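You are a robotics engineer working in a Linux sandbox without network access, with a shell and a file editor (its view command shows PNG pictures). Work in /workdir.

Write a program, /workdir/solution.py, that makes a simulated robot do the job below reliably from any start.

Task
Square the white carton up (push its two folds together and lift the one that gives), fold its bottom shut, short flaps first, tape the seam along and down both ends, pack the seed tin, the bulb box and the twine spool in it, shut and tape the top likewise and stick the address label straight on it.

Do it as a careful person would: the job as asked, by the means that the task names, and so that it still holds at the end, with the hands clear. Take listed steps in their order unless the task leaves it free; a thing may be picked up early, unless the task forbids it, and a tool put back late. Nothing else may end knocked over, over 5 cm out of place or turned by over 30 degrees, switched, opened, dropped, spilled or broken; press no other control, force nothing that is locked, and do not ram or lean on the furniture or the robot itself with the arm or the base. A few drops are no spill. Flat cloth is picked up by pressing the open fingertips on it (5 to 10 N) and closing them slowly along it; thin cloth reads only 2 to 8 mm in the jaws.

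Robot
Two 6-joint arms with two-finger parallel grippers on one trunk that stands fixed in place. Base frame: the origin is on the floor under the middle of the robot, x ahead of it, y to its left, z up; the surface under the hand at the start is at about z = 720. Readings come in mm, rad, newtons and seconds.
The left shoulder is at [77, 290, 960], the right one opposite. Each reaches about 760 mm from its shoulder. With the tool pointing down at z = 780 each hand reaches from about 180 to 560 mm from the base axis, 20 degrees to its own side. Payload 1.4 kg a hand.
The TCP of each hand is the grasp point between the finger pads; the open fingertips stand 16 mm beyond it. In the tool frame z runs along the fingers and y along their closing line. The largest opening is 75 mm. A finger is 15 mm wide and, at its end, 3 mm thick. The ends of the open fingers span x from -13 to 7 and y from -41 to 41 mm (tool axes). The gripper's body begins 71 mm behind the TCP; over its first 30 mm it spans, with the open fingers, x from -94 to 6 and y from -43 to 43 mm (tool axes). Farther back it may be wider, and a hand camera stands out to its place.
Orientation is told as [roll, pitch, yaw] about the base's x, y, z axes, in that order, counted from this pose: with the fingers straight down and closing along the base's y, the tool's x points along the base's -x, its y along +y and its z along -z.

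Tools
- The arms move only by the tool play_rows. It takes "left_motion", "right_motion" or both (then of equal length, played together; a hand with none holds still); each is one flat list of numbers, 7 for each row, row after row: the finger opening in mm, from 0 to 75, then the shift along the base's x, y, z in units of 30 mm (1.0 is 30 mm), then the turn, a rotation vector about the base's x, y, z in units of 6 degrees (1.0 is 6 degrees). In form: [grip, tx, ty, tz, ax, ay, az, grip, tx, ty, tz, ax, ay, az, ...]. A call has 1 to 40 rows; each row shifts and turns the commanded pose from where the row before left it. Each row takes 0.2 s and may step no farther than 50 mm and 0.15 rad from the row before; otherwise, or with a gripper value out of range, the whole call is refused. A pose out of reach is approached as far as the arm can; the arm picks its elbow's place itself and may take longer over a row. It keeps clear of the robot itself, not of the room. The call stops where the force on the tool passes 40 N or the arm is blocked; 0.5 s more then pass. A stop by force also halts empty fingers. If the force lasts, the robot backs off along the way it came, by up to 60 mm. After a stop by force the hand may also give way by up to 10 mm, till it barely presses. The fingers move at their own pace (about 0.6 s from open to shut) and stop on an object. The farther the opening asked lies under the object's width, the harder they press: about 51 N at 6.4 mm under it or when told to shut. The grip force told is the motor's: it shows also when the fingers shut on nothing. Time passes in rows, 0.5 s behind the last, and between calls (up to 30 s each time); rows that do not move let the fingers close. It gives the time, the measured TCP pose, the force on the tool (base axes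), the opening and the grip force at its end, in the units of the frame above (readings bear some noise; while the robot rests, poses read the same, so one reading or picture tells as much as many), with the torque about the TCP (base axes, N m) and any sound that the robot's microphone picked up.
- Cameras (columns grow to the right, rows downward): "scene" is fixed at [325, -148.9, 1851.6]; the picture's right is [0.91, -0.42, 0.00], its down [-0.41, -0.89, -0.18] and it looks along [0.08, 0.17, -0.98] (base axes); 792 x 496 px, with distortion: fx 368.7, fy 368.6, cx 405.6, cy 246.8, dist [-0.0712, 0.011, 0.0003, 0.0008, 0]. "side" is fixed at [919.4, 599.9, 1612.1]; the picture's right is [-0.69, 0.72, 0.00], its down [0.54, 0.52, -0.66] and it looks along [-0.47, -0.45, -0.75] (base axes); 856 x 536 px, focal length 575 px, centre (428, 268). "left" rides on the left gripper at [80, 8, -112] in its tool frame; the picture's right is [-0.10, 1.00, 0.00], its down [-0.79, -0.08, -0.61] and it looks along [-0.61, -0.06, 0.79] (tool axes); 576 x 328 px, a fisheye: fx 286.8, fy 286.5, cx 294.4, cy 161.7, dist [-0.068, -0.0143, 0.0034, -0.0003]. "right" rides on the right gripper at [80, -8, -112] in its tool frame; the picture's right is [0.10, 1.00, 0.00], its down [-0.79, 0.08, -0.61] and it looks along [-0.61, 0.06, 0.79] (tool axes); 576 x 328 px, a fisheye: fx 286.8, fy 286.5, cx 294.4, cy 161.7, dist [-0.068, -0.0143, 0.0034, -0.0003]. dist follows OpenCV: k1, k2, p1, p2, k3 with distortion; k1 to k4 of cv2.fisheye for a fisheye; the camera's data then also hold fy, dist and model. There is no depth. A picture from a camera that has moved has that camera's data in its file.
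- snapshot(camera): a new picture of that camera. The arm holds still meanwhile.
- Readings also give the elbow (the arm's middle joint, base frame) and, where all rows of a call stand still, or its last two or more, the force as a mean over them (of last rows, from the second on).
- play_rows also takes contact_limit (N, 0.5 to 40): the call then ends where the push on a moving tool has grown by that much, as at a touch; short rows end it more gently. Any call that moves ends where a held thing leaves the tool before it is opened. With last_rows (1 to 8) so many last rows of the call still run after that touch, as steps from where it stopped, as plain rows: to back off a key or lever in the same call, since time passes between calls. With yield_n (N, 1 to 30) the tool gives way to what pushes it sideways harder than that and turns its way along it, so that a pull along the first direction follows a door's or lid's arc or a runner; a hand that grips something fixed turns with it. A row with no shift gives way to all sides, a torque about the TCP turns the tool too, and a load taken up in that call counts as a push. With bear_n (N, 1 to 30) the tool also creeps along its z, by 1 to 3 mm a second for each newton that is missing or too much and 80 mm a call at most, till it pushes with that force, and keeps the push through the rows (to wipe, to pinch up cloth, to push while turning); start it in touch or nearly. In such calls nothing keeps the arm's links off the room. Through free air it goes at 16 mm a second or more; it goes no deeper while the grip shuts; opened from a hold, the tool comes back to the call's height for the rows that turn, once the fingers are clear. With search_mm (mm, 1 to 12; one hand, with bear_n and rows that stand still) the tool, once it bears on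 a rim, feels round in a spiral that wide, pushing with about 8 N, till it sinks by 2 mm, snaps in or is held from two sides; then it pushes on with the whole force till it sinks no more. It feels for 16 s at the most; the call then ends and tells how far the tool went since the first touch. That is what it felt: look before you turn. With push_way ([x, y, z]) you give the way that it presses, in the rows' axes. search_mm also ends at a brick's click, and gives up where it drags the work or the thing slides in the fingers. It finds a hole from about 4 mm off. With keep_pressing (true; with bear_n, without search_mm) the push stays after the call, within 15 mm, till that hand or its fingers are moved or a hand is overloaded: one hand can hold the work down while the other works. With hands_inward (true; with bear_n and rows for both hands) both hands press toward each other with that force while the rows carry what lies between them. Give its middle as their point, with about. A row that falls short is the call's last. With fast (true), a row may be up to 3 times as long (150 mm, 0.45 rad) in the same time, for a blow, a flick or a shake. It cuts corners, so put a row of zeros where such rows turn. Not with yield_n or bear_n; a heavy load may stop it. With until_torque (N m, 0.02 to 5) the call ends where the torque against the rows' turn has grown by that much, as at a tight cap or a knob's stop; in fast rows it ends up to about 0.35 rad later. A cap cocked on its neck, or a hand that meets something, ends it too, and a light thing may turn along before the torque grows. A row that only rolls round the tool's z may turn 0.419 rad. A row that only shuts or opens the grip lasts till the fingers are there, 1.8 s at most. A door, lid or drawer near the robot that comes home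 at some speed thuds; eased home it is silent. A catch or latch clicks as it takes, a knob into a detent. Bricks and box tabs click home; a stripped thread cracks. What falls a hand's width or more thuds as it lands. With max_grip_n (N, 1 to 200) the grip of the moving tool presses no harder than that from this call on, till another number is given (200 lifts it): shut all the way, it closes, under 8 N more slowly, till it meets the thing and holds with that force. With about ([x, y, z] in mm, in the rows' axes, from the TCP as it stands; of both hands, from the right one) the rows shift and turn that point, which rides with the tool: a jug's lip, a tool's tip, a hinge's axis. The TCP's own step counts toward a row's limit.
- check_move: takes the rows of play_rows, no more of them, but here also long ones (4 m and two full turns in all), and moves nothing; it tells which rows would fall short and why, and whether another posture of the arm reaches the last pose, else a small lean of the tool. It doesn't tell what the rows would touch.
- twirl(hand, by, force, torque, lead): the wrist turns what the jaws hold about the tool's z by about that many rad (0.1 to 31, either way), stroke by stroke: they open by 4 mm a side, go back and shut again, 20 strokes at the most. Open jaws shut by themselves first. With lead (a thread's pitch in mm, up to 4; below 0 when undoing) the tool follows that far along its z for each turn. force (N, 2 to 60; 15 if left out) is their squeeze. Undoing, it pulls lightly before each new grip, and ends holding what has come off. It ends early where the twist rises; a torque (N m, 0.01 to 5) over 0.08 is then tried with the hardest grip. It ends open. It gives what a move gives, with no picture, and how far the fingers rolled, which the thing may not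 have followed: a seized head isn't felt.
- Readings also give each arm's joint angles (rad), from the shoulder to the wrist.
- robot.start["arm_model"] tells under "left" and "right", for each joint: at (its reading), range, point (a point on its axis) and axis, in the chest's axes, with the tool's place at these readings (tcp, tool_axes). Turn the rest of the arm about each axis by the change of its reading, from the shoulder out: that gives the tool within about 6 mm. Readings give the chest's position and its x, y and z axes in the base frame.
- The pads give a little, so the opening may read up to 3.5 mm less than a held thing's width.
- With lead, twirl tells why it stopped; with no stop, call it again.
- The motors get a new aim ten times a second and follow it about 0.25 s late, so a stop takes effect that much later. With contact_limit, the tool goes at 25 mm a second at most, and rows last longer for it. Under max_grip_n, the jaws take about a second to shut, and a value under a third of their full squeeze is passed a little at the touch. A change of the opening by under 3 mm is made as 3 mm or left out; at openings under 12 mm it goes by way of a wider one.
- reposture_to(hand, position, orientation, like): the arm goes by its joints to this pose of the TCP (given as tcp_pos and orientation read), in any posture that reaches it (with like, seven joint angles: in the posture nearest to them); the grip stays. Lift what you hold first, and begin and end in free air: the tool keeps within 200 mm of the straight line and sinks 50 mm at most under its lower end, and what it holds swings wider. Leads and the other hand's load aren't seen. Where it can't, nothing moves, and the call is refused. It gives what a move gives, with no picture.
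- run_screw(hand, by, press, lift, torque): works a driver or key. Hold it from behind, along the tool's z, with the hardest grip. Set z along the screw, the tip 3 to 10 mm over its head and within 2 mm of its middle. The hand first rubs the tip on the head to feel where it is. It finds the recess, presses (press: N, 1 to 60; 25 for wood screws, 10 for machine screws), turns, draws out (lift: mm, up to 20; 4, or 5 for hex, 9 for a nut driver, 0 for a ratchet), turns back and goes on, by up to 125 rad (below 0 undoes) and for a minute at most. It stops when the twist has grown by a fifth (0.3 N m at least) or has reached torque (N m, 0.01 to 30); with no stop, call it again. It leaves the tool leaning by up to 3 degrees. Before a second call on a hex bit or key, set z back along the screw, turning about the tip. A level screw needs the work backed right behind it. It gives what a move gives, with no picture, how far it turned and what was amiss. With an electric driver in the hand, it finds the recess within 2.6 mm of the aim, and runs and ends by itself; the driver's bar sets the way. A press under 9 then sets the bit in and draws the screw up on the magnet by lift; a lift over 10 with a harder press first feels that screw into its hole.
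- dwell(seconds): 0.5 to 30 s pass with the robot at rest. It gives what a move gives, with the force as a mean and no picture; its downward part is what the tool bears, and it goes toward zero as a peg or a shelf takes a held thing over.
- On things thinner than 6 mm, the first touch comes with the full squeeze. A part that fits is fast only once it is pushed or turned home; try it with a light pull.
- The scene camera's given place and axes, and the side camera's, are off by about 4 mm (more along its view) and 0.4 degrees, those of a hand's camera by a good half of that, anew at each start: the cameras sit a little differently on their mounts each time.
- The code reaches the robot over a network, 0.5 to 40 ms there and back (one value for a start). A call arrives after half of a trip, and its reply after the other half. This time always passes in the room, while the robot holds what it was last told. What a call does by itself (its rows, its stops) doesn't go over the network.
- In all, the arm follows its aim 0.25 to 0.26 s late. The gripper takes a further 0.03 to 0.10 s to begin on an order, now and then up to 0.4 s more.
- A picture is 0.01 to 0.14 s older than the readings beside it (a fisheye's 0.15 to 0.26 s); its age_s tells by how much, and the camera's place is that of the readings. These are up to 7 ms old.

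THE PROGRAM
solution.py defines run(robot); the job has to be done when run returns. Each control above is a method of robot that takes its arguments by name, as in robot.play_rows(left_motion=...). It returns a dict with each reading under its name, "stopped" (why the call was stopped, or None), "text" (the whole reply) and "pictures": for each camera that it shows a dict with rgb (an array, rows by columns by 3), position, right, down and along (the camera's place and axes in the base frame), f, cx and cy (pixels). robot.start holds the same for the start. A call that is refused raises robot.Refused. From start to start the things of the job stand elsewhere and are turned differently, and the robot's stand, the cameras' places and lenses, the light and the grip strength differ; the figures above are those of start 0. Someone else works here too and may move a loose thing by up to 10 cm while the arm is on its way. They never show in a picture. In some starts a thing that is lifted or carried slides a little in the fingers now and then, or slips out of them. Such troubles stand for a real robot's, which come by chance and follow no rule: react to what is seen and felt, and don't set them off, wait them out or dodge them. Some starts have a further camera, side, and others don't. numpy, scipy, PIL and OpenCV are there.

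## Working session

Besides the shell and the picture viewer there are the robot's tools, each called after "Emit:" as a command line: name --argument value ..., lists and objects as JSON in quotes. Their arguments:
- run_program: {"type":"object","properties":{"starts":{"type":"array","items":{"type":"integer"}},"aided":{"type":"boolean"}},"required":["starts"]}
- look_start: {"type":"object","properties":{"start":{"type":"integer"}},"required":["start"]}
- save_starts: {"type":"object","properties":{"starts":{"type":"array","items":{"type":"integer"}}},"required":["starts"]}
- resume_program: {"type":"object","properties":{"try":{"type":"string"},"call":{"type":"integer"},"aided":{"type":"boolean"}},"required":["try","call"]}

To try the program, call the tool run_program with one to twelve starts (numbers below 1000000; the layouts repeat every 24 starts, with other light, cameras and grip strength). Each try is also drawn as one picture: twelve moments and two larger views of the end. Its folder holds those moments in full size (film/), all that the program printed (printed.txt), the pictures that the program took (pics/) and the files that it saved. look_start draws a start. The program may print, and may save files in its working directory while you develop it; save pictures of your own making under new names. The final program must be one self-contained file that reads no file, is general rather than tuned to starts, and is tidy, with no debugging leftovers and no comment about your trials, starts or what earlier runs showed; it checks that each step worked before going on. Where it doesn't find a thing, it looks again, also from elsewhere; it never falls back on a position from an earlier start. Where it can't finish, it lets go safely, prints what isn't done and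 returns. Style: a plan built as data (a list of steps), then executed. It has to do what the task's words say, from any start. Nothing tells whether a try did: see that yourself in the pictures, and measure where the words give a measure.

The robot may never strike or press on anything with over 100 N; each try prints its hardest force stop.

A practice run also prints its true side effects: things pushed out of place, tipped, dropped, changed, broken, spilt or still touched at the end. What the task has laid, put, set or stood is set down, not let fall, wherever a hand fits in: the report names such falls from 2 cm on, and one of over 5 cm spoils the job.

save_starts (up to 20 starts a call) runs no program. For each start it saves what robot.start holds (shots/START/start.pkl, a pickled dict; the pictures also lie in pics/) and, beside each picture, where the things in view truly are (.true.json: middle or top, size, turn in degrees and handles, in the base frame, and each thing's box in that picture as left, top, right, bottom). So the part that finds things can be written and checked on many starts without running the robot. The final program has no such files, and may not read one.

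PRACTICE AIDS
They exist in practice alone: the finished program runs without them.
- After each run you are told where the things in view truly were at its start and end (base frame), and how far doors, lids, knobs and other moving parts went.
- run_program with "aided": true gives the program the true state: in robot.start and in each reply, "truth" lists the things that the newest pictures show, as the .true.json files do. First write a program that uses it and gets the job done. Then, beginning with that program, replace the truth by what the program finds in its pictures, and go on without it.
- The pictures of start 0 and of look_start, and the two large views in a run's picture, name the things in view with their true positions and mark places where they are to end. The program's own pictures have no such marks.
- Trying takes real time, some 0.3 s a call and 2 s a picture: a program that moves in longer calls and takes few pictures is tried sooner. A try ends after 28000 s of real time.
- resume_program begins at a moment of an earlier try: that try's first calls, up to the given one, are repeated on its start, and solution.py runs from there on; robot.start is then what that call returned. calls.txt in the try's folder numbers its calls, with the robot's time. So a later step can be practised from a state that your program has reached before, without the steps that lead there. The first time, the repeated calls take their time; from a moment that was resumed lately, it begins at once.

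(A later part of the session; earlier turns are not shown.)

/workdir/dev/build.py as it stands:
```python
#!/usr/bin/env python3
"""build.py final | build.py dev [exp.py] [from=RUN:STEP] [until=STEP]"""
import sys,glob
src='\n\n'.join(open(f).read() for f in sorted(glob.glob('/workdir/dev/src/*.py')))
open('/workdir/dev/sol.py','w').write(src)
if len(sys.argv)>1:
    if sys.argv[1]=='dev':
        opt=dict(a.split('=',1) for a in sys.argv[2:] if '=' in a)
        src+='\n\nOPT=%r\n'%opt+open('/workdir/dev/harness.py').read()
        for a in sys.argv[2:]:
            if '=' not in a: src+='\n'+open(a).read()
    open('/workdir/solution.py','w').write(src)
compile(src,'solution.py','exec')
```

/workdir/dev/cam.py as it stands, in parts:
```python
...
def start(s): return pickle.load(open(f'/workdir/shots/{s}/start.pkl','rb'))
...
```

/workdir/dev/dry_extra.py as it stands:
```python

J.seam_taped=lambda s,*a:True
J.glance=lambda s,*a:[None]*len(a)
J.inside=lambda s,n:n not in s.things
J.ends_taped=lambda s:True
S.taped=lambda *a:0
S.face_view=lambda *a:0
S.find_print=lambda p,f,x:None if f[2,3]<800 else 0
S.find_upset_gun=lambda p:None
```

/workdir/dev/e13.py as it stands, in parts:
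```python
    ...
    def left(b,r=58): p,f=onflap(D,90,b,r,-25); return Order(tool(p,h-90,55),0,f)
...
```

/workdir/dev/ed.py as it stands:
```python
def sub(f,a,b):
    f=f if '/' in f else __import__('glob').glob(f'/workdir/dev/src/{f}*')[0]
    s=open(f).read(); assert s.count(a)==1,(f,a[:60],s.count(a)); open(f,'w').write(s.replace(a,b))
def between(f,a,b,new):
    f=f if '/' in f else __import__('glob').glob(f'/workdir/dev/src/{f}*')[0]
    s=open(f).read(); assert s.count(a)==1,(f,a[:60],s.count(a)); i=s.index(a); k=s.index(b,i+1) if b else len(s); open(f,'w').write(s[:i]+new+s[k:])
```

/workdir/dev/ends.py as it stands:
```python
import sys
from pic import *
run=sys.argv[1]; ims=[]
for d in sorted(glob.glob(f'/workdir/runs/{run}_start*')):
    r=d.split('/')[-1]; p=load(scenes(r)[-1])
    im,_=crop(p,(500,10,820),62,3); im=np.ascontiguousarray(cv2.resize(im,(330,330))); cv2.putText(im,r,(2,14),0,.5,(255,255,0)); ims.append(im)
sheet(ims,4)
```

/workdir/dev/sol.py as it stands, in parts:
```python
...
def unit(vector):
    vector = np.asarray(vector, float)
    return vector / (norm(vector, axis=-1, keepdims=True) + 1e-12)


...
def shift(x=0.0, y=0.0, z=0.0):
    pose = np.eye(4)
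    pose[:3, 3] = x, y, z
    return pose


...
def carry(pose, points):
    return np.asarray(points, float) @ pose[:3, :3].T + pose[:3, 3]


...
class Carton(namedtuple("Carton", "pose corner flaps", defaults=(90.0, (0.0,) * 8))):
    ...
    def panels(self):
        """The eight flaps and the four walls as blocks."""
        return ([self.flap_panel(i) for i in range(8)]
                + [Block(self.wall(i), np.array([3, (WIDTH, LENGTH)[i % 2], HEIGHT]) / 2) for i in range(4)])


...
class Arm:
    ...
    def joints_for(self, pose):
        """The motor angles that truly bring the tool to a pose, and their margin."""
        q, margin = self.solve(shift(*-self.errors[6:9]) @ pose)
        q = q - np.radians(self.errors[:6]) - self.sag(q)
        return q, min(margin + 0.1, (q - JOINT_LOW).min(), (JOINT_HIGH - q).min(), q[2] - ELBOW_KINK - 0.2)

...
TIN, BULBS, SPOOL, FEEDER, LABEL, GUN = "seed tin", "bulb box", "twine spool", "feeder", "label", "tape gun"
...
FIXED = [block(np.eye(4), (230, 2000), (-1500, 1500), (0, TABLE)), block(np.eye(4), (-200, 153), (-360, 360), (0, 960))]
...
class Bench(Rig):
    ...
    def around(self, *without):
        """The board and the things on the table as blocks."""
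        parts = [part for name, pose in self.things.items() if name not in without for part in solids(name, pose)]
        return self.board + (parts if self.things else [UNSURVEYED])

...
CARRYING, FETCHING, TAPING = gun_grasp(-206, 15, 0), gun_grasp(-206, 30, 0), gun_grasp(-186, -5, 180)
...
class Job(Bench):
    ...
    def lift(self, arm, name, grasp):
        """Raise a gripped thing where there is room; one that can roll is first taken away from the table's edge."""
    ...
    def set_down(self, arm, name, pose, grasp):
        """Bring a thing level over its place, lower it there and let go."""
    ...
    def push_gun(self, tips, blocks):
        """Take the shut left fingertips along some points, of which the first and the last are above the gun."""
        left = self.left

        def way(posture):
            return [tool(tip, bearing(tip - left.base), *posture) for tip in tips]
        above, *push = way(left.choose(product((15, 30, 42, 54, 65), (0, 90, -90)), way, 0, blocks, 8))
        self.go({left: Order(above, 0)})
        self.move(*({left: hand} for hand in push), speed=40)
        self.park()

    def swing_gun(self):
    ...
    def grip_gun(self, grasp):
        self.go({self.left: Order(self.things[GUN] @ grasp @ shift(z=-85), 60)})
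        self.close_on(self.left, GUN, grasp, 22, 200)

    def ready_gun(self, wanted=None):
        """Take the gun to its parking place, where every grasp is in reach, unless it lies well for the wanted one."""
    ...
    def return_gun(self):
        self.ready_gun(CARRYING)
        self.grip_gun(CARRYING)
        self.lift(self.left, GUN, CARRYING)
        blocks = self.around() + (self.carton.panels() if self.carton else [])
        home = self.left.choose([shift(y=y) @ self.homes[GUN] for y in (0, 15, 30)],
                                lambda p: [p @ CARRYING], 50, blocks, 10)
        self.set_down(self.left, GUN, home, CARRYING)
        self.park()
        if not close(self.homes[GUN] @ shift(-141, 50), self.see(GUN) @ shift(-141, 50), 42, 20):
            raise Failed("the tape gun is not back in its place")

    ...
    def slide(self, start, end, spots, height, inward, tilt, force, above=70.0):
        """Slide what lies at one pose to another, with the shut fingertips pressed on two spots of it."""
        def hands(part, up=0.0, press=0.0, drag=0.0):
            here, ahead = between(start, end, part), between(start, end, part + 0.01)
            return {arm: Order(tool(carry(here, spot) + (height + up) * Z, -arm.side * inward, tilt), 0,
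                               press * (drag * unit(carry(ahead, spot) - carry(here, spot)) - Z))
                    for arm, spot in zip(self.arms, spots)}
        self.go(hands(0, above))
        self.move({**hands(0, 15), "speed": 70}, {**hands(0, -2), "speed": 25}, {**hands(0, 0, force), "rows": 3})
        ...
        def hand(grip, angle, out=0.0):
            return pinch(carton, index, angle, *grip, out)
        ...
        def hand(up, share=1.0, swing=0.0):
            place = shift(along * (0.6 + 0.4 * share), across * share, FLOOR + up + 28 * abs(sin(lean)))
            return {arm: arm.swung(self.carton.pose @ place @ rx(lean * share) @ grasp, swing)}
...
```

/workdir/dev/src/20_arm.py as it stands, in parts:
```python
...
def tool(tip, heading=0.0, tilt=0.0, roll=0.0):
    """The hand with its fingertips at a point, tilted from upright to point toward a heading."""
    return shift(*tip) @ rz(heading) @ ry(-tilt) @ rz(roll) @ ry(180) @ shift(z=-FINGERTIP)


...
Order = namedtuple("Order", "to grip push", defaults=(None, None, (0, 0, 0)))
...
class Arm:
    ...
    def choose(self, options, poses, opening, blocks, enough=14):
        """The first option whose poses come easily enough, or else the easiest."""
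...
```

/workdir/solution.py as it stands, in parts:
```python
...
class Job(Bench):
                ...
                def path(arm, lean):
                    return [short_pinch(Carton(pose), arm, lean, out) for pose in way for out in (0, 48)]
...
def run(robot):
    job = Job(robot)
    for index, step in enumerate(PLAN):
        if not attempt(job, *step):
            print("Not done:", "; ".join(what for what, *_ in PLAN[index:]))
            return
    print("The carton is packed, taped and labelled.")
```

```bash
cd /workdir/dev; python3 - <<'E'
from ed import *
sub('55','''        def hands(part, up=0.0, press=0.0, drag=0.0):
            here, ahead = between(start, end, part), between(start, end, part + 0.01)
            return {arm: Order(tool(carry(here, spot) + (height + up) * Z, -arm.side * inward, tilt), 0,
                               press * (drag * unit(carry(ahead, spot) - carry(here, spot)) - Z))
                    for arm, spot in zip(self.arms, spots)}
''','''        def hand(arm, spot, more, pose, up):
            return tool(carry(pose, spot) + (height + up) * Z, -arm.side * inward, tilt + more)

        def posture(arm, spot):
            stages = list(product((start, end), (0, above)))
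            return arm, spot, arm.choose((0, 7, 14, 21), lambda more: [hand(arm, spot, more, *s) for s in stages],
                                         0, FIXED[1:], 0)
        postures = list(map(posture, self.arms, spots))

        def hands(part, up=0.0, press=0.0, drag=0.0):
            here, ahead = between(start, end, part), between(start, end, part + 0.01)
            return {arm: Order(hand(arm, spot, more, here, up), 0,
                               press * (drag * unit(carry(ahead, spot) - carry(here, spot)) - Z))
                    for arm, spot, more in postures}
''')
E
python3 build.py; sed -n 155,161p src/20_arm.py; timeout 570 python3 dry2.py 10 34 45 $(seq 48 100) 2>&1 | awk 'NF>2' | cut -c1-420
```

```text
    def ease(self, poses, opening, blocks):
        """How easily the arm takes some poses: the least of its room in mm and its joints' margin in 0.01 rad."""
        joints, margins = zip(*map(self.joints_for, poses))
        if min(margins) < 0:
            return 100 * min(margins) - 10
        return min(100 * min(margins), *(gap(self.shape(q, opening), blocks) for q in joints))

57 9 seed@16[ 417. -305.] bulb@17[ 629. -501.] twin@18[552. 481.] tape@23[467. 313.] | 17.retry:0 pack the bulb box the right hand has no reach or no room;
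59 11 tape@13[466. 269.] bulb@17[ 460. -457.] twin@18[562. 591.] | 18.retry:0 pack the twine spool the left hand has no reach or no room;
74 2 tape@13[654. 302.] | 13.push_gun:1455 l:tape gun -15; 13.FAILED:1939 tape the bottom the tape gun is out of reach;
77 5 seed@2[ 418. -323.] twin@2[390. 433.] tape@5[815. 297.] | 24.set_down:1405 l:m7 -0.13; 24.FAILED:1544 put the tape gun back the left hand cannot reach [606. 306. 814.];
80 8 tape@5[711. 309.] bulb@17[ 576. -455.] twin@18[364. 329.] | 17.retry:0 pack the bulb box the right hand has no reach or no room;
81 9 tape@5[691. 298.] seed@16[ 499. -290.] bulb@17[ 592. -505.] | 17.retry:0 pack the bulb box the right hand has no reach or no room;
94 22 bulb@2[ 363. -502.] twin@2[507. 381.] tape@13[729. 291.] | 13.push_gun:1455 l:tape gun -14;
```

```bash
cd /workdir/dev; python3 - <<'E'
from ed import *
sub('55','''        self.ready_gun(CARRYING)
        self.grip_gun(CARRYING)
        self.lift(self.left, GUN, CARRYING)
        blocks = self.around() + (self.carton.panels() if self.carton else [])
        home = self.left.choose([shift(y=y) @ self.homes[GUN] for y in (0, 15, 30)],
                                lambda p: [p @ CARRYING], 50, blocks, 10)
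        self.set_down(self.left, GUN, home, CARRYING)
''','''        left = self.left
        grasp = CARRYING if left.joints_for(shift(z=65) @ self.homes[GUN] @ CARRYING)[1] > -0.06 else FETCHING
        self.ready_gun(grasp)
        self.grip_gun(grasp)
        self.lift(left, GUN, grasp)
        home = left.choose([shift(y=y) @ self.homes[GUN] for y in (0, 15, 30)], lambda place: [place @ grasp], 50,
                           self.around() + self.carton.panels(), 10)
        self.set_down(left, GUN, home, grasp)
''')
E
python3 build.py; timeout 570 python3 dry2.py 77 46 $(seq 101 146) 2>&1 | awk 'NF>2' | cut -c1-420
```

```text
101 5 tape@13[646. 357.] seed@16[ 417. -434.] bulb@17[ 584. -527.] twin@18[428. 477.] | 17.retry:0 pack the bulb box the right hand has no reach or no room;
105 9 seed@16[ 460. -453.] bulb@17[ 576. -541.] tape@24[388. 261.] | 17.retry:0 pack the bulb box the right hand has no reach or no room;
111 15 seed@2[ 430. -335.] tape@5[705. 226.] bulb@17[ 562. -568.] twin@18[378. 511.] | 17.retry:0 pack the bulb box the right hand has no reach or no room;
126 6 seed@2[ 347. -211.] tape@13[663. 343.] bulb@17[ 420. -363.] twin@18[354. 312.] | 7.square_up:1642 r:m7 -0.09;
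146 2 seed@16[ 466. -277.] bulb@17[ 571. -435.] tape@24[534. 308.] | 17.retry:0 pack the bulb box the right hand has no reach or no room;
```

```bash
cd /workdir/dev; python3 build.py final; awk 'length>120' ../solution.py | wc -l; python3 -c "import sys; sys.path.insert(0,'/workdir'); import solution"; cp ../solution.py ../v/solution_run113.py
```

```text
0
```

Emit:
run_program --starts '[175,176,177,178,179,180,181,182,183,184,185,186]'

```text
start 175: the program ran to its end; ended at 751 s after 320 calls; force stops 0; side effects: none; picture: runs/118_start175/film.png
truly, at the start (base frame, mm): seed tin middle [326.0, -227.0, 734.0], turned 20.0 degrees; white carton inside top [470.0, 51.0, 798.0], turned -87.0 degrees; bulb box middle [345.0, -427.0, 740.0], turned 106.0 degrees; twine spool middle [397.0, 501.0, 740.0], turned -17.0 degrees; address label middle [545.0, -335.0, 795.0], turned -88.0 degrees; white carton left bottom flap middle [428.0, 79.0, 728.0], turned to 0.0 degrees (shut 90.0, open 0.0); white carton back bottom flap middle [434.0, -101.0, 731.0], turned to 0.0 degrees (shut 90.0, open 0.0); white carton front bottom flap middle [426.0, 49.0, 722.0], turned to 0.0 degrees (shut 90.0, open 0.0); white carton right bottom flap middle [440.0, -131.0, 724.0], turned to -0.0 degrees (shut 90.0, open 0.0); white carton left wall middle [513.0, 84.0, 728.0], turned to 2.0 degrees (shut 90.0, open 0.0); white carton back wall middle [523.0, -96.0, 731.0], turned to 178.0 degrees (shut 90.0, open 0.0); white carton right wall middle [525.0, -127.0, 724.0], turned to 2.0 degrees (shut 90.0, open 0.0); white carton left top flap middle [598.0, 88.0, 728.0], turned to 0.0 degrees (shut 90.0, open 0.0); white carton front top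 flap middle [603.0, 58.0, 722.0], turned to 0.0 degrees (shut 90.0, open 0.0); white carton right top flap middle [609.0, -122.0, 724.0], turned to -0.0 degrees (shut 90.0, open 0.0); white carton back top flap middle [612.0, -91.0, 731.0], turned to 0.0 degrees (shut 90.0, open 0.0)
truly, at the end (base frame, mm): white carton middle [429.0, 68.0, 846.0], turned -131.0 degrees; seed tin middle [441.0, -524.0, 734.0], turned -90.0 degrees; white carton inside top [487.0, 18.0, 891.0], turned -131.0 degrees; bulb box middle [345.0, -427.0, 740.0], turned 106.0 degrees; twine spool middle [397.0, 501.0, 740.0], turned -17.0 degrees; address label middle [545.0, -335.0, 795.0], turned -88.0 degrees
truly, parts that move: white carton left bottom flap turns from 90 (shut) to 0 (open) degrees: 0 at the start, -0.4 to 113 on the way, 89.9 at the end; white carton back bottom flap turns from 90 (shut) to 0 (open) degrees: 0 at the start, -3.4 to 90.3 on the way, 90.2 at the end; white carton front bottom flap turns from 90 (shut) to 0 (open) degrees: 0 at the start, -2.6 to 90.3 on the way, 90.2 at the end; white carton right bottom flap turns from 90 (shut) to 0 (open) degrees: -0 at the start, -0.6 to 118.8 on the way, 89.9 at the end; white carton left wall turns from 90 (shut) to 0 (open) degrees: 2 at the start, 2 to 135 on the way, 89.6 at the end; white carton back wall turns from 90 (shut) to 0 (open) degrees: 178 at the start, 45 to 178 on the way, 90.4 at the end; white carton right wall turns from 90 (shut) to 0 (open) degrees: 2 at the start, 2 to 135 on the way, 89.6 at the end; white carton left top flap turns from 90 (shut) to 0 (open) degrees: 0 at the start, 0 to 0 on the way, 0 at the end
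Laying the tape gun down: stopped in row 29 (left hand): the held thing left the tool; the commanded pose is now the measured one.
Trying to tape the bottom: the left hand has no reach or no room.
Trying to tape the bottom: the left hand has no reach or no room.
Trying to tape the bottom: the left hand has no reach or no room.
Trying to tape the bottom: the left hand has no reach or no room.
Trying to tape the bottom: the left hand has no reach or no room.
Trying to tape the bottom: the left hand has no reach or no room.
Not done: tape the bottom; line the carton up; turn it over; pack the seed tin; pack the bulb box; pack the twine spool; crease the short top flaps; fold the short top flaps; tuck the short top flaps in; fold the long top flaps; tape the top; put the tape gun back; stick the label on

start 176: the program ran to its end; ended at 1769 s after 835 calls; force stops 0; side effects: none; picture: runs/118_start176/film.png
truly, at the start (base frame, mm): white carton middle [505.0, 93.0, 722.0], turned -85.0 degrees; seed tin middle [451.0, -278.0, 734.0], turned 120.0 degrees; white carton inside top [460.0, 89.0, 798.0], turned -85.0 degrees; bulb box middle [532.0, -479.0, 740.0], turned 95.0 degrees; twine spool middle [502.0, 512.0, 740.0], turned -156.0 degrees; address label middle [565.0, -285.0, 795.0], turned -101.0 degrees; red tape gun middle [629.0, 357.0, 749.0], turned -1.0 degrees; label feeder middle [591.0, -290.0, 757.0], turned -101.0 degrees; white carton left bottom flap middle [418.0, 116.0, 728.0], turned to 0.0 degrees (shut 90.0, open 0.0)
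truly, at the end (base frame, mm): white carton middle [539.0, -35.0, 772.0], turned -134.0 degrees; seed tin middle [484.0, 74.0, 741.0], turned -133.0 degrees; white carton inside top [484.0, 18.0, 728.0], turned -134.0 degrees; bulb box middle [544.0, 18.0, 747.0], turned -134.0 degrees; twine spool middle [468.0, -25.0, 747.0], turned 74.0 degrees; address label middle [191.0, -564.0, 950.0], turned -70.0 degrees
truly, parts that move: white carton left bottom flap turns from 90 (shut) to 0 (open) degrees: 0 at the start, -0.3 to 114.6 on the way, 89.7 at the end; white carton left wall turns from 90 (shut) to 0 (open) degrees: 2 at the start, 2 to 135 on the way, 89.6 at the end; white carton left top flap turns from 90 (shut) to 0 (open) degrees: 0 at the start, -0.5 to 106.8 on the way, 89.9 at the end; white carton front top flap turns from 90 (shut) to 0 (open) degrees: 0 at the start, -9.1 to 90.3 on the way, 90.3 at the end; white carton front bottom flap turns from 90 (shut) to 0 (open) degrees: 0 at the start, -4.2 to 90.3 on the way, 90 at the end; white carton back wall turns from 90 (shut) to 0 (open) degrees: 178 at the start, 45 to 178 on the way, 90.4 at the end; white carton back top flap turns from 90 (shut) to 0 (open) degrees: 0 at the start, -11.5 to 90.3 on the way, 90.2 at the end; white carton back bottom flap turns from 90 (shut) to 0 (open) degrees: 0 at the start, -6.7 to 90.3 on the way, 90 at the end
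Trying to stick the label on: stopped in row 5 (right hand): the held thing left the tool; the commanded pose is now the measured one.
Trying to stick the label on: the label is not to be seen.
Trying to stick the label on: the label is not to be seen.
Trying to stick the label on: the label is not to be seen.
Trying to stick the label on: the label is not to be seen.
Trying to stick the label on: the label is not to be seen.
Not done: stick the label on

start 177: the program ran to its end; ended at 1704 s after 722 calls; force stops 0; side effects: none; picture: runs/118_start177/film.png
truly, at the start (base frame, mm): white carton middle [463.0, 48.0, 722.0], turned -80.0 degrees; seed tin middle [467.0, -377.0, 734.0], turned -94.0 degrees; white carton inside top [419.0, 40.0, 798.0], turned -80.0 degrees; bulb box middle [556.0, -482.0, 740.0], turned -179.0 degrees; twine spool middle [499.0, 547.0, 740.0], turned 79.0 degrees; address label middle [635.0, -251.0, 795.0], turned -99.0 degrees; white carton left bottom flap middle [374.0, 63.0, 728.0], turned to 0.0 degrees (shut 90.0, open 0.0); white carton front bottom flap middle [376.0, 33.0, 722.0], turned to 0.0 degrees (shut 90.0, open 0.0); white carton back bottom flap middle [401.0, -115.0, 731.0], turned to 0.0 degrees (shut 90.0, open 0.0); white carton left wall middle [458.0, 78.0, 728.0], turned to 2.0 degrees (shut 90.0, open 0.0); white carton back wall middle [489.0, -100.0, 731.0], turned to 178.0 degrees (shut 90.0, open 0.0); white carton left top flap middle [542.0, 92.0, 728.0], turned to 0.0 degrees (shut 90.0, open 0.0); white carton front top flap middle [551.0, 63.0, 722.0], turned to 0.0 degrees (shut 90.0, open 0.0); white carton back top flap middle [577.0, -85.0, 731.0],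 turned to 0.0 degrees (shut 90.0, open 0.0); label feeder middle [660.0, -255.0, 757.0], turned -99.0 degrees; red tape gun middle [598.0, 292.0, 749.0], turned 7.0 degrees
truly, at the end (base frame, mm): white carton middle [545.0, -28.0, 772.0], turned -133.0 degrees; seed tin middle [489.0, 83.0, 741.0], turned -132.0 degrees; white carton inside top [489.0, 24.0, 728.0], turned -133.0 degrees; twine spool middle [476.0, -20.0, 747.0], turned 7.0 degrees; address label middle [503.0, 17.0, 825.0], turned -42.0 degrees
truly, parts that move: white carton left bottom flap turns from 90 (shut) to 0 (open) degrees: 0 at the start, -1.4 to 112.6 on the way, 89.7 at the end; white carton front bottom flap turns from 90 (shut) to 0 (open) degrees: 0 at the start, -5.1 to 90.3 on the way, 90 at the end; white carton back bottom flap turns from 90 (shut) to 0 (open) degrees: 0 at the start, -6 to 90.3 on the way, 90 at the end; white carton left wall turns from 90 (shut) to 0 (open) degrees: 2 at the start, 2 to 135 on the way, 89.7 at the end; white carton back wall turns from 90 (shut) to 0 (open) degrees: 178 at the start, 45 to 178 on the way, 90.3 at the end; white carton left top flap turns from 90 (shut) to 0 (open) degrees: 0 at the start, -0.5 to 106.9 on the way, 90 at the end; white carton front top flap turns from 90 (shut) to 0 (open) degrees: 0 at the start, -1.6 to 90.3 on the way, 90.3 at the end; white carton back top flap turns from 90 (shut) to 0 (open) degrees: 0 at the start, -12.6 to 90.3 on the way, 90.2 at the end
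Trying to tape the bottom: the tape gun has slid in the fingers.
Trying to tape the bottom: the tape gun has slid in the fingers.
Trying to put the tape gun back: stopped in row 6 (left hand): the held thing left the tool; the commanded pose is now the measured one.
The carton is packed, taped and labelled.

start 178: the program ran to its end; ended at 1682 s after 711 calls; force stops 0; side effects: none; picture: runs/118_start178/film.png
truly, at the start (base frame, mm): white carton middle [455.0, 11.0, 722.0], turned 9.0 degrees; seed tin middle [441.0, -344.0, 734.0], turned -172.0 degrees; white carton inside top [461.0, -33.0, 798.0], turned 9.0 degrees; bulb box middle [530.0, -476.0, 740.0], turned 168.0 degrees; twine spool middle [412.0, 457.0, 740.0], turned -125.0 degrees; address label middle [489.0, -203.0, 795.0], turned -99.0 degrees; white carton left top flap middle [412.0, 91.0, 728.0], turned to 0.0 degrees (shut 90.0, open 0.0); white carton left wall middle [425.0, 7.0, 728.0], turned to 2.0 degrees (shut 90.0, open 0.0); white carton front top flap middle [442.0, 99.0, 722.0], turned to 0.0 degrees (shut 90.0, open 0.0); label feeder middle [515.0, -207.0, 757.0], turned -99.0 degrees; white carton left bottom flap middle [438.0, -77.0, 728.0], turned to 0.0 degrees (shut 90.0, open 0.0); white carton front bottom flap middle [468.0, -77.0, 722.0], turned to 0.0 degrees (shut 90.0, open 0.0); white carton back top flap middle [590.0, 121.0, 731.0], turned to 0.0 degrees (shut 90.0, open 0.0); white carton back wall middle [603.0, 33.0, 731.0], turned to 178.0 degrees (shut 90.0, open 0.0); red tape gun middle [542.0, 273.0, 749.0], turned 18.0 degrees; white carton back bottom flap middle [616.0, -55.0, 731.0], turned to 0.0 degrees (shut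 90.0, open 0.0)
truly, at the end (base frame, mm): white carton middle [584.0, 55.0, 772.0], turned -117.0 degrees; seed tin middle [493.0, 145.0, 741.0], turned -119.0 degrees; white carton inside top [515.0, 89.0, 728.0], turned -117.0 degrees; bulb box middle [570.0, 112.0, 747.0], turned -117.0 degrees; twine spool middle [509.0, 49.0, 747.0], turned -64.0 degrees; address label middle [527.0, 80.0, 825.0], turned -26.0 degrees
truly, parts that move: white carton left top flap turns from 90 (shut) to 0 (open) degrees: 0 at the start, -0.5 to 107.1 on the way, 90 at the end; white carton left wall turns from 90 (shut) to 0 (open) degrees: 2 at the start, 2 to 135 on the way, 89.6 at the end; white carton front top flap turns from 90 (shut) to 0 (open) degrees: 0 at the start, -1 to 90.3 on the way, 90.3 at the end; white carton left bottom flap turns from 90 (shut) to 0 (open) degrees: 0 at the start, -0.9 to 115.3 on the way, 89.7 at the end; white carton front bottom flap turns from 90 (shut) to 0 (open) degrees: 0 at the start, -3.7 to 90.3 on the way, 90 at the end; white carton back top flap turns from 90 (shut) to 0 (open) degrees: 0 at the start, -2.4 to 90.3 on the way, 90.2 at the end; white carton back wall turns from 90 (shut) to 0 (open) degrees: 178 at the start, 45 to 178 on the way, 90.4 at the end; white carton back bottom flap turns from 90 (shut) to 0 (open) degrees: 0 at the start, -4.3 to 90.3 on the way, 90 at the end
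Trying to calibrate the arms: the flat carton is not to be seen.
Trying to calibrate the arms: the flat carton is not to be seen.
Trying to fold the long top flaps: the flaps spring up too far.
Trying to fold the long top flaps: the flaps spring up too far.
The carton is packed, taped and labelled.

start 179: the program ran to its end; ended at 1600 s after 647 calls; force stops 0; side effects: none; picture: runs/118_start179/film.png
truly, at the start (base frame, mm): seed tin middle [407.0, -241.0, 734.0], turned 67.0 degrees; white carton inside top [458.0, 109.0, 799.0], turned -99.0 degrees; bulb box middle [490.0, -412.0, 740.0], turned -3.0 degrees; twine spool middle [489.0, 561.0, 740.0], turned 123.0 degrees; address label middle [598.0, -231.0, 795.0], turned -58.0 degrees; white carton left bottom flap middle [423.0, 145.0, 728.0], turned to 0.0 degrees (shut 90.0, open 0.0); white carton front bottom flap middle [415.0, 116.0, 722.0], turned to 0.0 degrees (shut 90.0, open 0.0); white carton back bottom flap middle [391.0, -32.0, 731.0], turned to 0.0 degrees (shut 90.0, open 0.0); white carton left wall middle [507.0, 131.0, 728.0], turned to 2.0 degrees (shut 90.0, open 0.0); white carton right bottom flap middle [390.0, -63.0, 724.0], turned to -0.0 degrees (shut 90.0, open 0.0); white carton back wall middle [479.0, -46.0, 731.0], turned to 178.0 degrees (shut 90.0, open 0.0); white carton right wall middle [474.0, -76.0, 724.0], turned to 2.0 degrees (shut 90.0, open 0.0); white carton left top flap middle [591.0, 118.0, 728.0], turned to 0.0 degrees (shut 90.0, open 0.0); white carton front top flap middle [590.0, 88.0, 722.0], turned to 0.0 degrees (shut 90.0, open 0.0); white carton back top flap middle [566.0, -60.0, 731.0], turned to 0.0 degrees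 (shut 90.0, open 0.0); red tape gun middle [565.0, 354.0, 749.0], turned 17.0 degrees
truly, at the end (base frame, mm): white carton middle [537.0, -36.0, 772.0], turned -132.0 degrees; seed tin middle [481.0, 73.0, 741.0], turned 48.0 degrees; white carton inside top [480.0, 15.0, 728.0], turned -132.0 degrees; bulb box middle [540.0, 20.0, 747.0], turned 46.0 degrees; twine spool middle [461.0, -30.0, 747.0], turned 50.0 degrees; address label middle [490.0, 6.0, 825.0], turned -42.0 degrees
truly, parts that move: white carton left bottom flap turns from 90 (shut) to 0 (open) degrees: 0 at the start, -0.2 to 111.9 on the way, 89.7 at the end; white carton front bottom flap turns from 90 (shut) to 0 (open) degrees: 0 at the start, -6.5 to 90.3 on the way, 90 at the end; white carton back bottom flap turns from 90 (shut) to 0 (open) degrees: 0 at the start, -6 to 90.3 on the way, 90 at the end; white carton left wall turns from 90 (shut) to 0 (open) degrees: 2 at the start, 2 to 135 on the way, 89.6 at the end; white carton right bottom flap turns from 90 (shut) to 0 (open) degrees: -0 at the start, -1.1 to 121.8 on the way, 89.7 at the end; white carton back wall turns from 90 (shut) to 0 (open) degrees: 178 at the start, 45 to 178 on the way, 90.4 at the end; white carton right wall turns from 90 (shut) to 0 (open) degrees: 2 at the start, 2 to 135 on the way, 89.6 at the end; white carton left top flap turns from 90 (shut) to 0 (open) degrees: 0 at the start, -0.3 to 106.3 on the way, 90 at the end
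The carton is packed, taped and labelled.

start 180: the program ran to its end; ended at 1549 s after 652 calls; force stops 0; side effects: none; picture: runs/118_start180/film.png
truly, at the start (base frame, mm): seed tin middle [394.0, -359.0, 734.0], turned -97.0 degrees; white carton inside top [406.0, 21.0, 798.0], turned -93.0 degrees; bulb box middle [353.0, -528.0, 740.0], turned -63.0 degrees; twine spool middle [355.0, 427.0, 740.0], turned 58.0 degrees; address label middle [557.0, -312.0, 795.0], turned -61.0 degrees; white carton left bottom flap middle [367.0, 53.0, 728.0], turned to 0.0 degrees (shut 90.0, open 0.0); white carton front bottom flap middle [362.0, 23.0, 722.0], turned to 0.0 degrees (shut 90.0, open 0.0); white carton left wall middle [452.0, 49.0, 728.0], turned to 2.0 degrees (shut 90.0, open 0.0); white carton right bottom flap middle [358.0, -157.0, 724.0], turned to -0.0 degrees (shut 90.0, open 0.0); white carton back bottom flap middle [355.0, -127.0, 731.0], turned to 0.0 degrees (shut 90.0, open 0.0); white carton right wall middle [443.0, -161.0, 724.0], turned to 2.0 degrees (shut 90.0, open 0.0); white carton left top flap middle [537.0, 45.0, 728.0], turned to 0.0 degrees (shut 90.0, open 0.0); white carton back wall middle [444.0, -131.0, 731.0], turned to 178.0 degrees (shut 90.0, open 0.0); white carton front top flap middle [540.0, 15.0, 722.0], turned to 0.0 degrees (shut 90.0, open 0.0); red tape gun middle [495.0, 256.0, 749.0], turned -3.0 degrees; white carton back top flap middle [533.0, -135.0, 731.0], turned to 0.0 degrees (shut 90.0, open 0.0)
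truly, at the end (base frame, mm): seed tin middle [483.0, 82.0, 741.0], turned -133.0 degrees; white carton inside top [480.0, 24.0, 728.0], turned -133.0 degrees; bulb box middle [539.0, 26.0, 747.0], turned 45.0 degrees; twine spool middle [461.0, -20.0, 747.0], turned 33.0 degrees; address label middle [488.0, 17.0, 825.0], turned -45.0 degrees
truly, parts that move: white carton left bottom flap turns from 90 (shut) to 0 (open) degrees: 0 at the start, -0.4 to 110.2 on the way, 89.7 at the end; white carton front bottom flap turns from 90 (shut) to 0 (open) degrees: 0 at the start, -2.5 to 90.3 on the way, 90 at the end; white carton left wall turns from 90 (shut) to 0 (open) degrees: 2 at the start, 2 to 135 on the way, 89.6 at the end; white carton right bottom flap turns from 90 (shut) to 0 (open) degrees: -0 at the start, -1.3 to 104.8 on the way, 89.7 at the end; white carton back bottom flap turns from 90 (shut) to 0 (open) degrees: 0 at the start, -3.2 to 90.3 on the way, 90 at the end; white carton right wall turns from 90 (shut) to 0 (open) degrees: 2 at the start, 2 to 135 on the way, 89.6 at the end; white carton left top flap turns from 90 (shut) to 0 (open) degrees: 0 at the start, -0.7 to 107 on the way, 89.9 at the end; white carton back wall turns from 90 (shut) to 0 (open) degrees: 178 at the start, 45 to 178 on the way, 90.4 at the end
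Trying to lay the tape gun ready: stopped in row 9 (left hand): the held thing left the tool; the commanded pose is now the measured one.
The carton is packed, taped and labelled.

start 181: the program ran to its end; ended at 1504 s after 617 calls; force stops 0; side effects: none; picture: runs/118_start181/film.png
truly, at the start (base frame, mm): white carton middle [403.0, 0.0, 722.0], turned -92.0 degrees; seed tin middle [359.0, -512.0, 734.0], turned -133.0 degrees; white carton inside top [358.0, 2.0, 798.0], turned -92.0 degrees; bulb box middle [345.0, -626.0, 740.0], turned 168.0 degrees; twine spool middle [380.0, 401.0, 740.0], turned 134.0 degrees; address label middle [553.0, -380.0, 795.0], turned -79.0 degrees; red tape gun middle [442.0, 209.0, 749.0], turned 9.0 degrees; white carton left wall middle [404.0, 31.0, 728.0], turned to 2.0 degrees (shut 90.0, open 0.0); white carton left bottom flap middle [319.0, 33.0, 728.0], turned to 0.0 degrees (shut 90.0, open 0.0)
truly, at the end (base frame, mm): white carton middle [546.0, -30.0, 772.0], turned -132.0 degrees; seed tin middle [487.0, 78.0, 741.0], turned -131.0 degrees; white carton inside top [489.0, 22.0, 728.0], turned -132.0 degrees; bulb box middle [549.0, 26.0, 747.0], turned -133.0 degrees; twine spool middle [470.0, -25.0, 747.0], turned 82.0 degrees; address label middle [501.0, 13.0, 825.0], turned -43.0 degrees
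truly, parts that move: white carton left wall turns from 90 (shut) to 0 (open) degrees: 2 at the start, 2 to 135 on the way, 89.7 at the end; white carton left bottom flap turns from 90 (shut) to 0 (open) degrees: 0 at the start, -0.6 to 117.6 on the way, 89.7 at the end; white carton left top flap turns from 90 (shut) to 0 (open) degrees: 0 at the start, -0.5 to 106.5 on the way, 90 at the end; white carton front bottom flap turns from 90 (shut) to 0 (open) degrees: 0 at the start, -4.3 to 90.3 on the way, 90 at the end; white carton front top flap turns from 90 (shut) to 0 (open) degrees: 0 at the start, -0.6 to 90.3 on the way, 90.3 at the end; white carton back wall turns from 90 (shut) to 0 (open) degrees: 178 at the start, 45 to 178 on the way, 90.3 at the end; white carton back bottom flap turns from 90 (shut) to 0 (open) degrees: 0 at the start, -5.8 to 90.3 on the way, 90 at the end; white carton back top flap turns from 90 (shut) to 0 (open) degrees: 0 at the start, -10.9 to 90.3 on the way, 90.2 at the end
The carton is packed, taped and labelled.

start 182: the program ran to its end; ended at 1573 s after 652 calls; force stops 0; side effects: none; picture: runs/118_start182/film.png
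truly, at the start (base frame, mm): white carton middle [491.0, 154.0, 722.0], turned -73.0 degrees; seed tin middle [431.0, -195.0, 734.0], turned -176.0 degrees; white carton inside top [449.0, 141.0, 798.0], turned -73.0 degrees; bulb box middle [476.0, -299.0, 740.0], turned 103.0 degrees; twine spool middle [468.0, 534.0, 740.0], turned 74.0 degrees; address label middle [591.0, -242.0, 795.0], turned -105.0 degrees; white carton left bottom flap middle [401.0, 159.0, 728.0], turned to 0.0 degrees (shut 90.0, open 0.0); white carton front bottom flap middle [406.0, 129.0, 722.0], turned to 0.0 degrees (shut 90.0, open 0.0); white carton left wall middle [483.0, 183.0, 728.0], turned to 2.0 degrees (shut 90.0, open 0.0); white carton left top flap middle [564.0, 207.0, 728.0], turned to 0.0 degrees (shut 90.0, open 0.0); white carton back bottom flap middle [449.0, -15.0, 731.0], turned to 0.0 degrees (shut 90.0, open 0.0); white carton front top flap middle [576.0, 180.0, 722.0], turned to 0.0 degrees (shut 90.0, open 0.0); white carton back wall middle [534.0, 10.0, 731.0], turned to 178.0 degrees (shut 90.0, open 0.0); white carton right bottom flap middle [462.0, -43.0, 724.0], turned to -0.0 degrees (shut 90.0, open 0.0); white carton right wall middle [543.0, -19.0, 724.0], turned to 2.0 degrees (shut 90.0, open 0.0); white carton back top flap middle [619.0, 36.0, 731.0], turned to 0.0 degrees (shut 90.0, open 0.0)
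truly, at the end (base frame, mm): white carton middle [546.0, -39.0, 772.0], turned -134.0 degrees; seed tin middle [493.0, 72.0, 741.0], turned 47.0 degrees; white carton inside top [491.0, 14.0, 728.0], turned -134.0 degrees; bulb box middle [549.0, 15.0, 747.0], turned 44.0 degrees; twine spool middle [472.0, -30.0, 747.0], turned 159.0 degrees; address label middle [505.0, 3.0, 825.0], turned -45.0 degrees
truly, parts that move: white carton left bottom flap turns from 90 (shut) to 0 (open) degrees: 0 at the start, -0.5 to 116.4 on the way, 89.7 at the end; white carton front bottom flap turns from 90 (shut) to 0 (open) degrees: 0 at the start, -4.6 to 90.3 on the way, 90 at the end; white carton left wall turns from 90 (shut) to 0 (open) degrees: 2 at the start, 2 to 135 on the way, 89.5 at the end; white carton left top flap turns from 90 (shut) to 0 (open) degrees: 0 at the start, -0.7 to 107.3 on the way, 90 at the end; white carton back bottom flap turns from 90 (shut) to 0 (open) degrees: 0 at the start, -5.3 to 90.3 on the way, 90 at the end; white carton front top flap turns from 90 (shut) to 0 (open) degrees: 0 at the start, -1.1 to 90.3 on the way, 90.3 at the end; white carton back wall turns from 90 (shut) to 0 (open) degrees: 178 at the start, 45 to 178 on the way, 90.5 at the end; white carton right bottom flap turns from 90 (shut) to 0 (open) degrees: -0 at the start, -0.7 to 123 on the way, 89.7 at the end
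The carton is packed, taped and labelled.

start 183: the program ran to its end; ended at 1542 s after 630 calls; force stops 0; side effects: none; picture: runs/118_start183/film.png
truly, at the start (base frame, mm): white carton middle [503.0, 50.0, 722.0], turned -108.0 degrees; seed tin middle [386.0, -279.0, 734.0], turned -1.0 degrees; white carton inside top [460.0, 63.0, 798.0], turned -108.0 degrees; bulb box middle [480.0, -520.0, 740.0], turned -143.0 degrees; twine spool middle [379.0, 464.0, 740.0], turned -179.0 degrees; address label middle [575.0, -276.0, 795.0], turned -105.0 degrees; red tape gun middle [513.0, 306.0, 749.0], turned 8.0 degrees; label feeder middle [600.0, -282.0, 757.0], turned -105.0 degrees
truly, at the end (base frame, mm): white carton middle [538.0, -39.0, 772.0], turned -135.0 degrees; seed tin middle [485.0, 74.0, 741.0], turned 45.0 degrees; white carton inside top [483.0, 15.0, 728.0], turned -135.0 degrees; bulb box middle [544.0, 16.0, 747.0], turned -135.0 degrees; twine spool middle [465.0, -27.0, 747.0], turned 108.0 degrees; address label middle [495.0, -4.0, 825.0], turned -44.0 degrees
truly, parts that move: white carton left bottom flap turns from 90 (shut) to 0 (open) degrees: 0 at the start, -1.7 to 111.2 on the way, 89.7 at the end; white carton left wall turns from 90 (shut) to 0 (open) degrees: 2 at the start, 2 to 135 on the way, 89.6 at the end; white carton front bottom flap turns from 90 (shut) to 0 (open) degrees: 0 at the start, -2.8 to 90.3 on the way, 90 at the end; white carton left top flap turns from 90 (shut) to 0 (open) degrees: 0 at the start, -0.4 to 106.8 on the way, 90 at the end; white carton front top flap turns from 90 (shut) to 0 (open) degrees: 0 at the start, -0.3 to 90.3 on the way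, 90.3 at the end; white carton back bottom flap turns from 90 (shut) to 0 (open) degrees: 0 at the start, -3.6 to 90.3 on the way, 90 at the end; white carton back wall turns from 90 (shut) to 0 (open) degrees: 178 at the start, 45 to 178 on the way, 90.4 at the end; white carton right bottom flap turns from 90 (shut) to 0 (open) degrees: -0 at the start, -0.5 to 105.2 on the way, 89.7 at the end
The carton is packed, taped and labelled.

start 184: the program ran to its end; ended at 1551 s after 639 calls; force stops 0; side effects: none; picture: runs/118_start184/film.png
truly, at the start (base frame, mm): white carton middle [403.0, 30.0, 722.0], turned -95.0 degrees; seed tin middle [374.0, -306.0, 734.0], turned 46.0 degrees; white carton inside top [358.0, 34.0, 798.0], turned -95.0 degrees; bulb box middle [465.0, -540.0, 740.0], turned 153.0 degrees; twine spool middle [395.0, 365.0, 740.0], turned 92.0 degrees; address label middle [527.0, -316.0, 795.0], turned -89.0 degrees; red tape gun middle [489.0, 243.0, 749.0], turned -1.0 degrees; label feeder middle [553.0, -316.0, 757.0], turned -89.0 degrees
truly, at the end (base frame, mm): white carton middle [537.0, -30.0, 772.0], turned -133.0 degrees; seed tin middle [481.0, 80.0, 741.0], turned 48.0 degrees; white carton inside top [480.0, 22.0, 728.0], turned -133.0 degrees; bulb box middle [538.0, 18.0, 747.0], turned -134.0 degrees; twine spool middle [462.0, -21.0, 747.0], turned 135.0 degrees; address label middle [492.0, 12.0, 825.0], turned -43.0 degrees
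truly, parts that move: white carton left wall turns from 90 (shut) to 0 (open) degrees: 2 at the start, 2 to 135 on the way, 89.6 at the end; white carton left bottom flap turns from 90 (shut) to 0 (open) degrees: 0 at the start, -0.7 to 108.8 on the way, 89.7 at the end; white carton left top flap turns from 90 (shut) to 0 (open) degrees: 0 at the start, -0.6 to 102.5 on the way, 90 at the end; white carton front bottom flap turns from 90 (shut) to 0 (open) degrees: 0 at the start, -3.4 to 90.3 on the way, 90 at the end; white carton front top flap turns from 90 (shut) to 0 (open) degrees: 0 at the start, -0.1 to 90.3 on the way, 90.3 at the end; white carton back wall turns from 90 (shut) to 0 (open) degrees: 178 at the start, 45 to 178 on the way, 90.4 at the end; white carton back bottom flap turns from 90 (shut) to 0 (open) degrees: 0 at the start, -4.2 to 90.3 on the way, 90 at the end; white carton back top flap turns from 90 (shut) to 0 (open) degrees: 0 at the start, -12.7 to 90.3 on the way, 90.2 at the end
Trying to pack the bulb box: the bulb box is not in the fingers.
The carton is packed, taped and labelled.

start 185: the program ran to its end; ended at 1552 s after 637 calls; force stops 0; side effects: none; picture: runs/118_start185/film.png
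truly, at the start (base frame, mm): white carton middle [530.0, 75.0, 722.0], turned -90.0 degrees; seed tin middle [461.0, -280.0, 734.0], turned 97.0 degrees; white carton inside top [485.0, 75.0, 798.0], turned -90.0 degrees; bulb box middle [460.0, -417.0, 740.0], turned 90.0 degrees; twine spool middle [387.0, 478.0, 740.0], turned -53.0 degrees; address label middle [605.0, -320.0, 795.0], turned -90.0 degrees; red tape gun middle [564.0, 304.0, 749.0], turned 10.0 degrees
truly, at the end (base frame, mm): white carton middle [537.0, -27.0, 772.0], turned -133.0 degrees; seed tin middle [478.0, 80.0, 741.0], turned 48.0 degrees; white carton inside top [480.0, 25.0, 728.0], turned -133.0 degrees; bulb box middle [540.0, 26.0, 747.0], turned 46.0 degrees; twine spool middle [458.0, -21.0, 747.0], turned -7.0 degrees; address label middle [490.0, 16.0, 828.0], turned -43.0 degrees
truly, parts that move: white carton left wall turns from 90 (shut) to 0 (open) degrees: 2 at the start, 2 to 135 on the way, 89.6 at the end; white carton left top flap turns from 90 (shut) to 0 (open) degrees: 0 at the start, -0.5 to 105.1 on the way, 90 at the end; white carton left bottom flap turns from 90 (shut) to 0 (open) degrees: 0 at the start, -0.6 to 113.1 on the way, 89.7 at the end; white carton front top flap turns from 90 (shut) to 0 (open) degrees: 0 at the start, -1.1 to 90.3 on the way, 90.3 at the end; white carton front bottom flap turns from 90 (shut) to 0 (open) degrees: 0 at the start, -3.7 to 90.3 on the way, 90 at the end; white carton back wall turns from 90 (shut) to 0 (open) degrees: 178 at the start, 45 to 178 on the way, 90.4 at the end; white carton back top flap turns from 90 (shut) to 0 (open) degrees: 0 at the start, -12.9 to 90.3 on the way, 90.2 at the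 end; white carton back bottom flap turns from 90 (shut) to 0 (open) degrees: 0 at the start, -4.5 to 90.3 on the way, 90 at the end
The carton is packed, taped and labelled.

start 186: the program ran to its end; ended at 1623 s after 670 calls; force stops 0; side effects: none; picture: runs/118_start186/film.png
truly, at the start (base frame, mm): white carton middle [523.0, 61.0, 722.0], turned -117.0 degrees; seed tin middle [384.0, -275.0, 734.0], turned 5.0 degrees; white carton inside top [483.0, 81.0, 798.0], turned -117.0 degrees; bulb box middle [438.0, -444.0, 740.0], turned -64.0 degrees; twine spool middle [426.0, 423.0, 740.0], turned -83.0 degrees; address label middle [549.0, -276.0, 795.0], turned -106.0 degrees; red tape gun middle [565.0, 283.0, 749.0], turned 4.0 degrees; label feeder middle [574.0, -283.0, 757.0], turned -106.0 degrees; white carton left bottom flap middle [461.0, 126.0, 728.0], turned to 0.0 degrees (shut 90.0, open 0.0)
truly, at the end (base frame, mm): seed tin middle [490.0, 105.0, 741.0], turned 50.0 degrees; white carton inside top [490.0, 47.0, 728.0], turned -131.0 degrees; bulb box middle [549.0, 52.0, 747.0], turned 49.0 degrees; twine spool middle [470.0, 0.0, 747.0], turned -121.0 degrees; address label middle [503.0, 34.0, 825.0], turned -42.0 degrees
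truly, parts that move: white carton left bottom flap turns from 90 (shut) to 0 (open) degrees: 0 at the start, -1.3 to 111.8 on the way, 89.7 at the end; white carton front bottom flap turns from 90 (shut) to 0 (open) degrees: 0 at the start, -5.8 to 90.3 on the way, 90 at the end; white carton left wall turns from 90 (shut) to 0 (open) degrees: 2 at the start, 2 to 135 on the way, 89.7 at the end; white carton left top flap turns from 90 (shut) to 0 (open) degrees: 0 at the start, -1 to 106.4 on the way, 90 at the end; white carton front top flap turns from 90 (shut) to 0 (open) degrees: 0 at the start, -0.5 to 90.3 on the way, 90.3 at the end; white carton back bottom flap turns from 90 (shut) to 0 (open) degrees: 0 at the start, -5.6 to 90.3 on the way, 90 at the end; white carton back wall turns from 90 (shut) to 0 (open) degrees: 178 at the start, 45 to 178 on the way, 90.3 at the end; white carton right bottom flap turns from 90 (shut) to 0 (open) degrees: -0 at the start, -1.3 to 120.1 on the way, 89.7 at the end
Trying to tape the bottom: no tape comes off the gun.
The carton is packed, taped and labelled.
```

```bash
cd /workdir/dev; mv ../v/solution_run113.py ../v/solution_run118.py
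python3 ends.py 118
```

```text
(no output)
```

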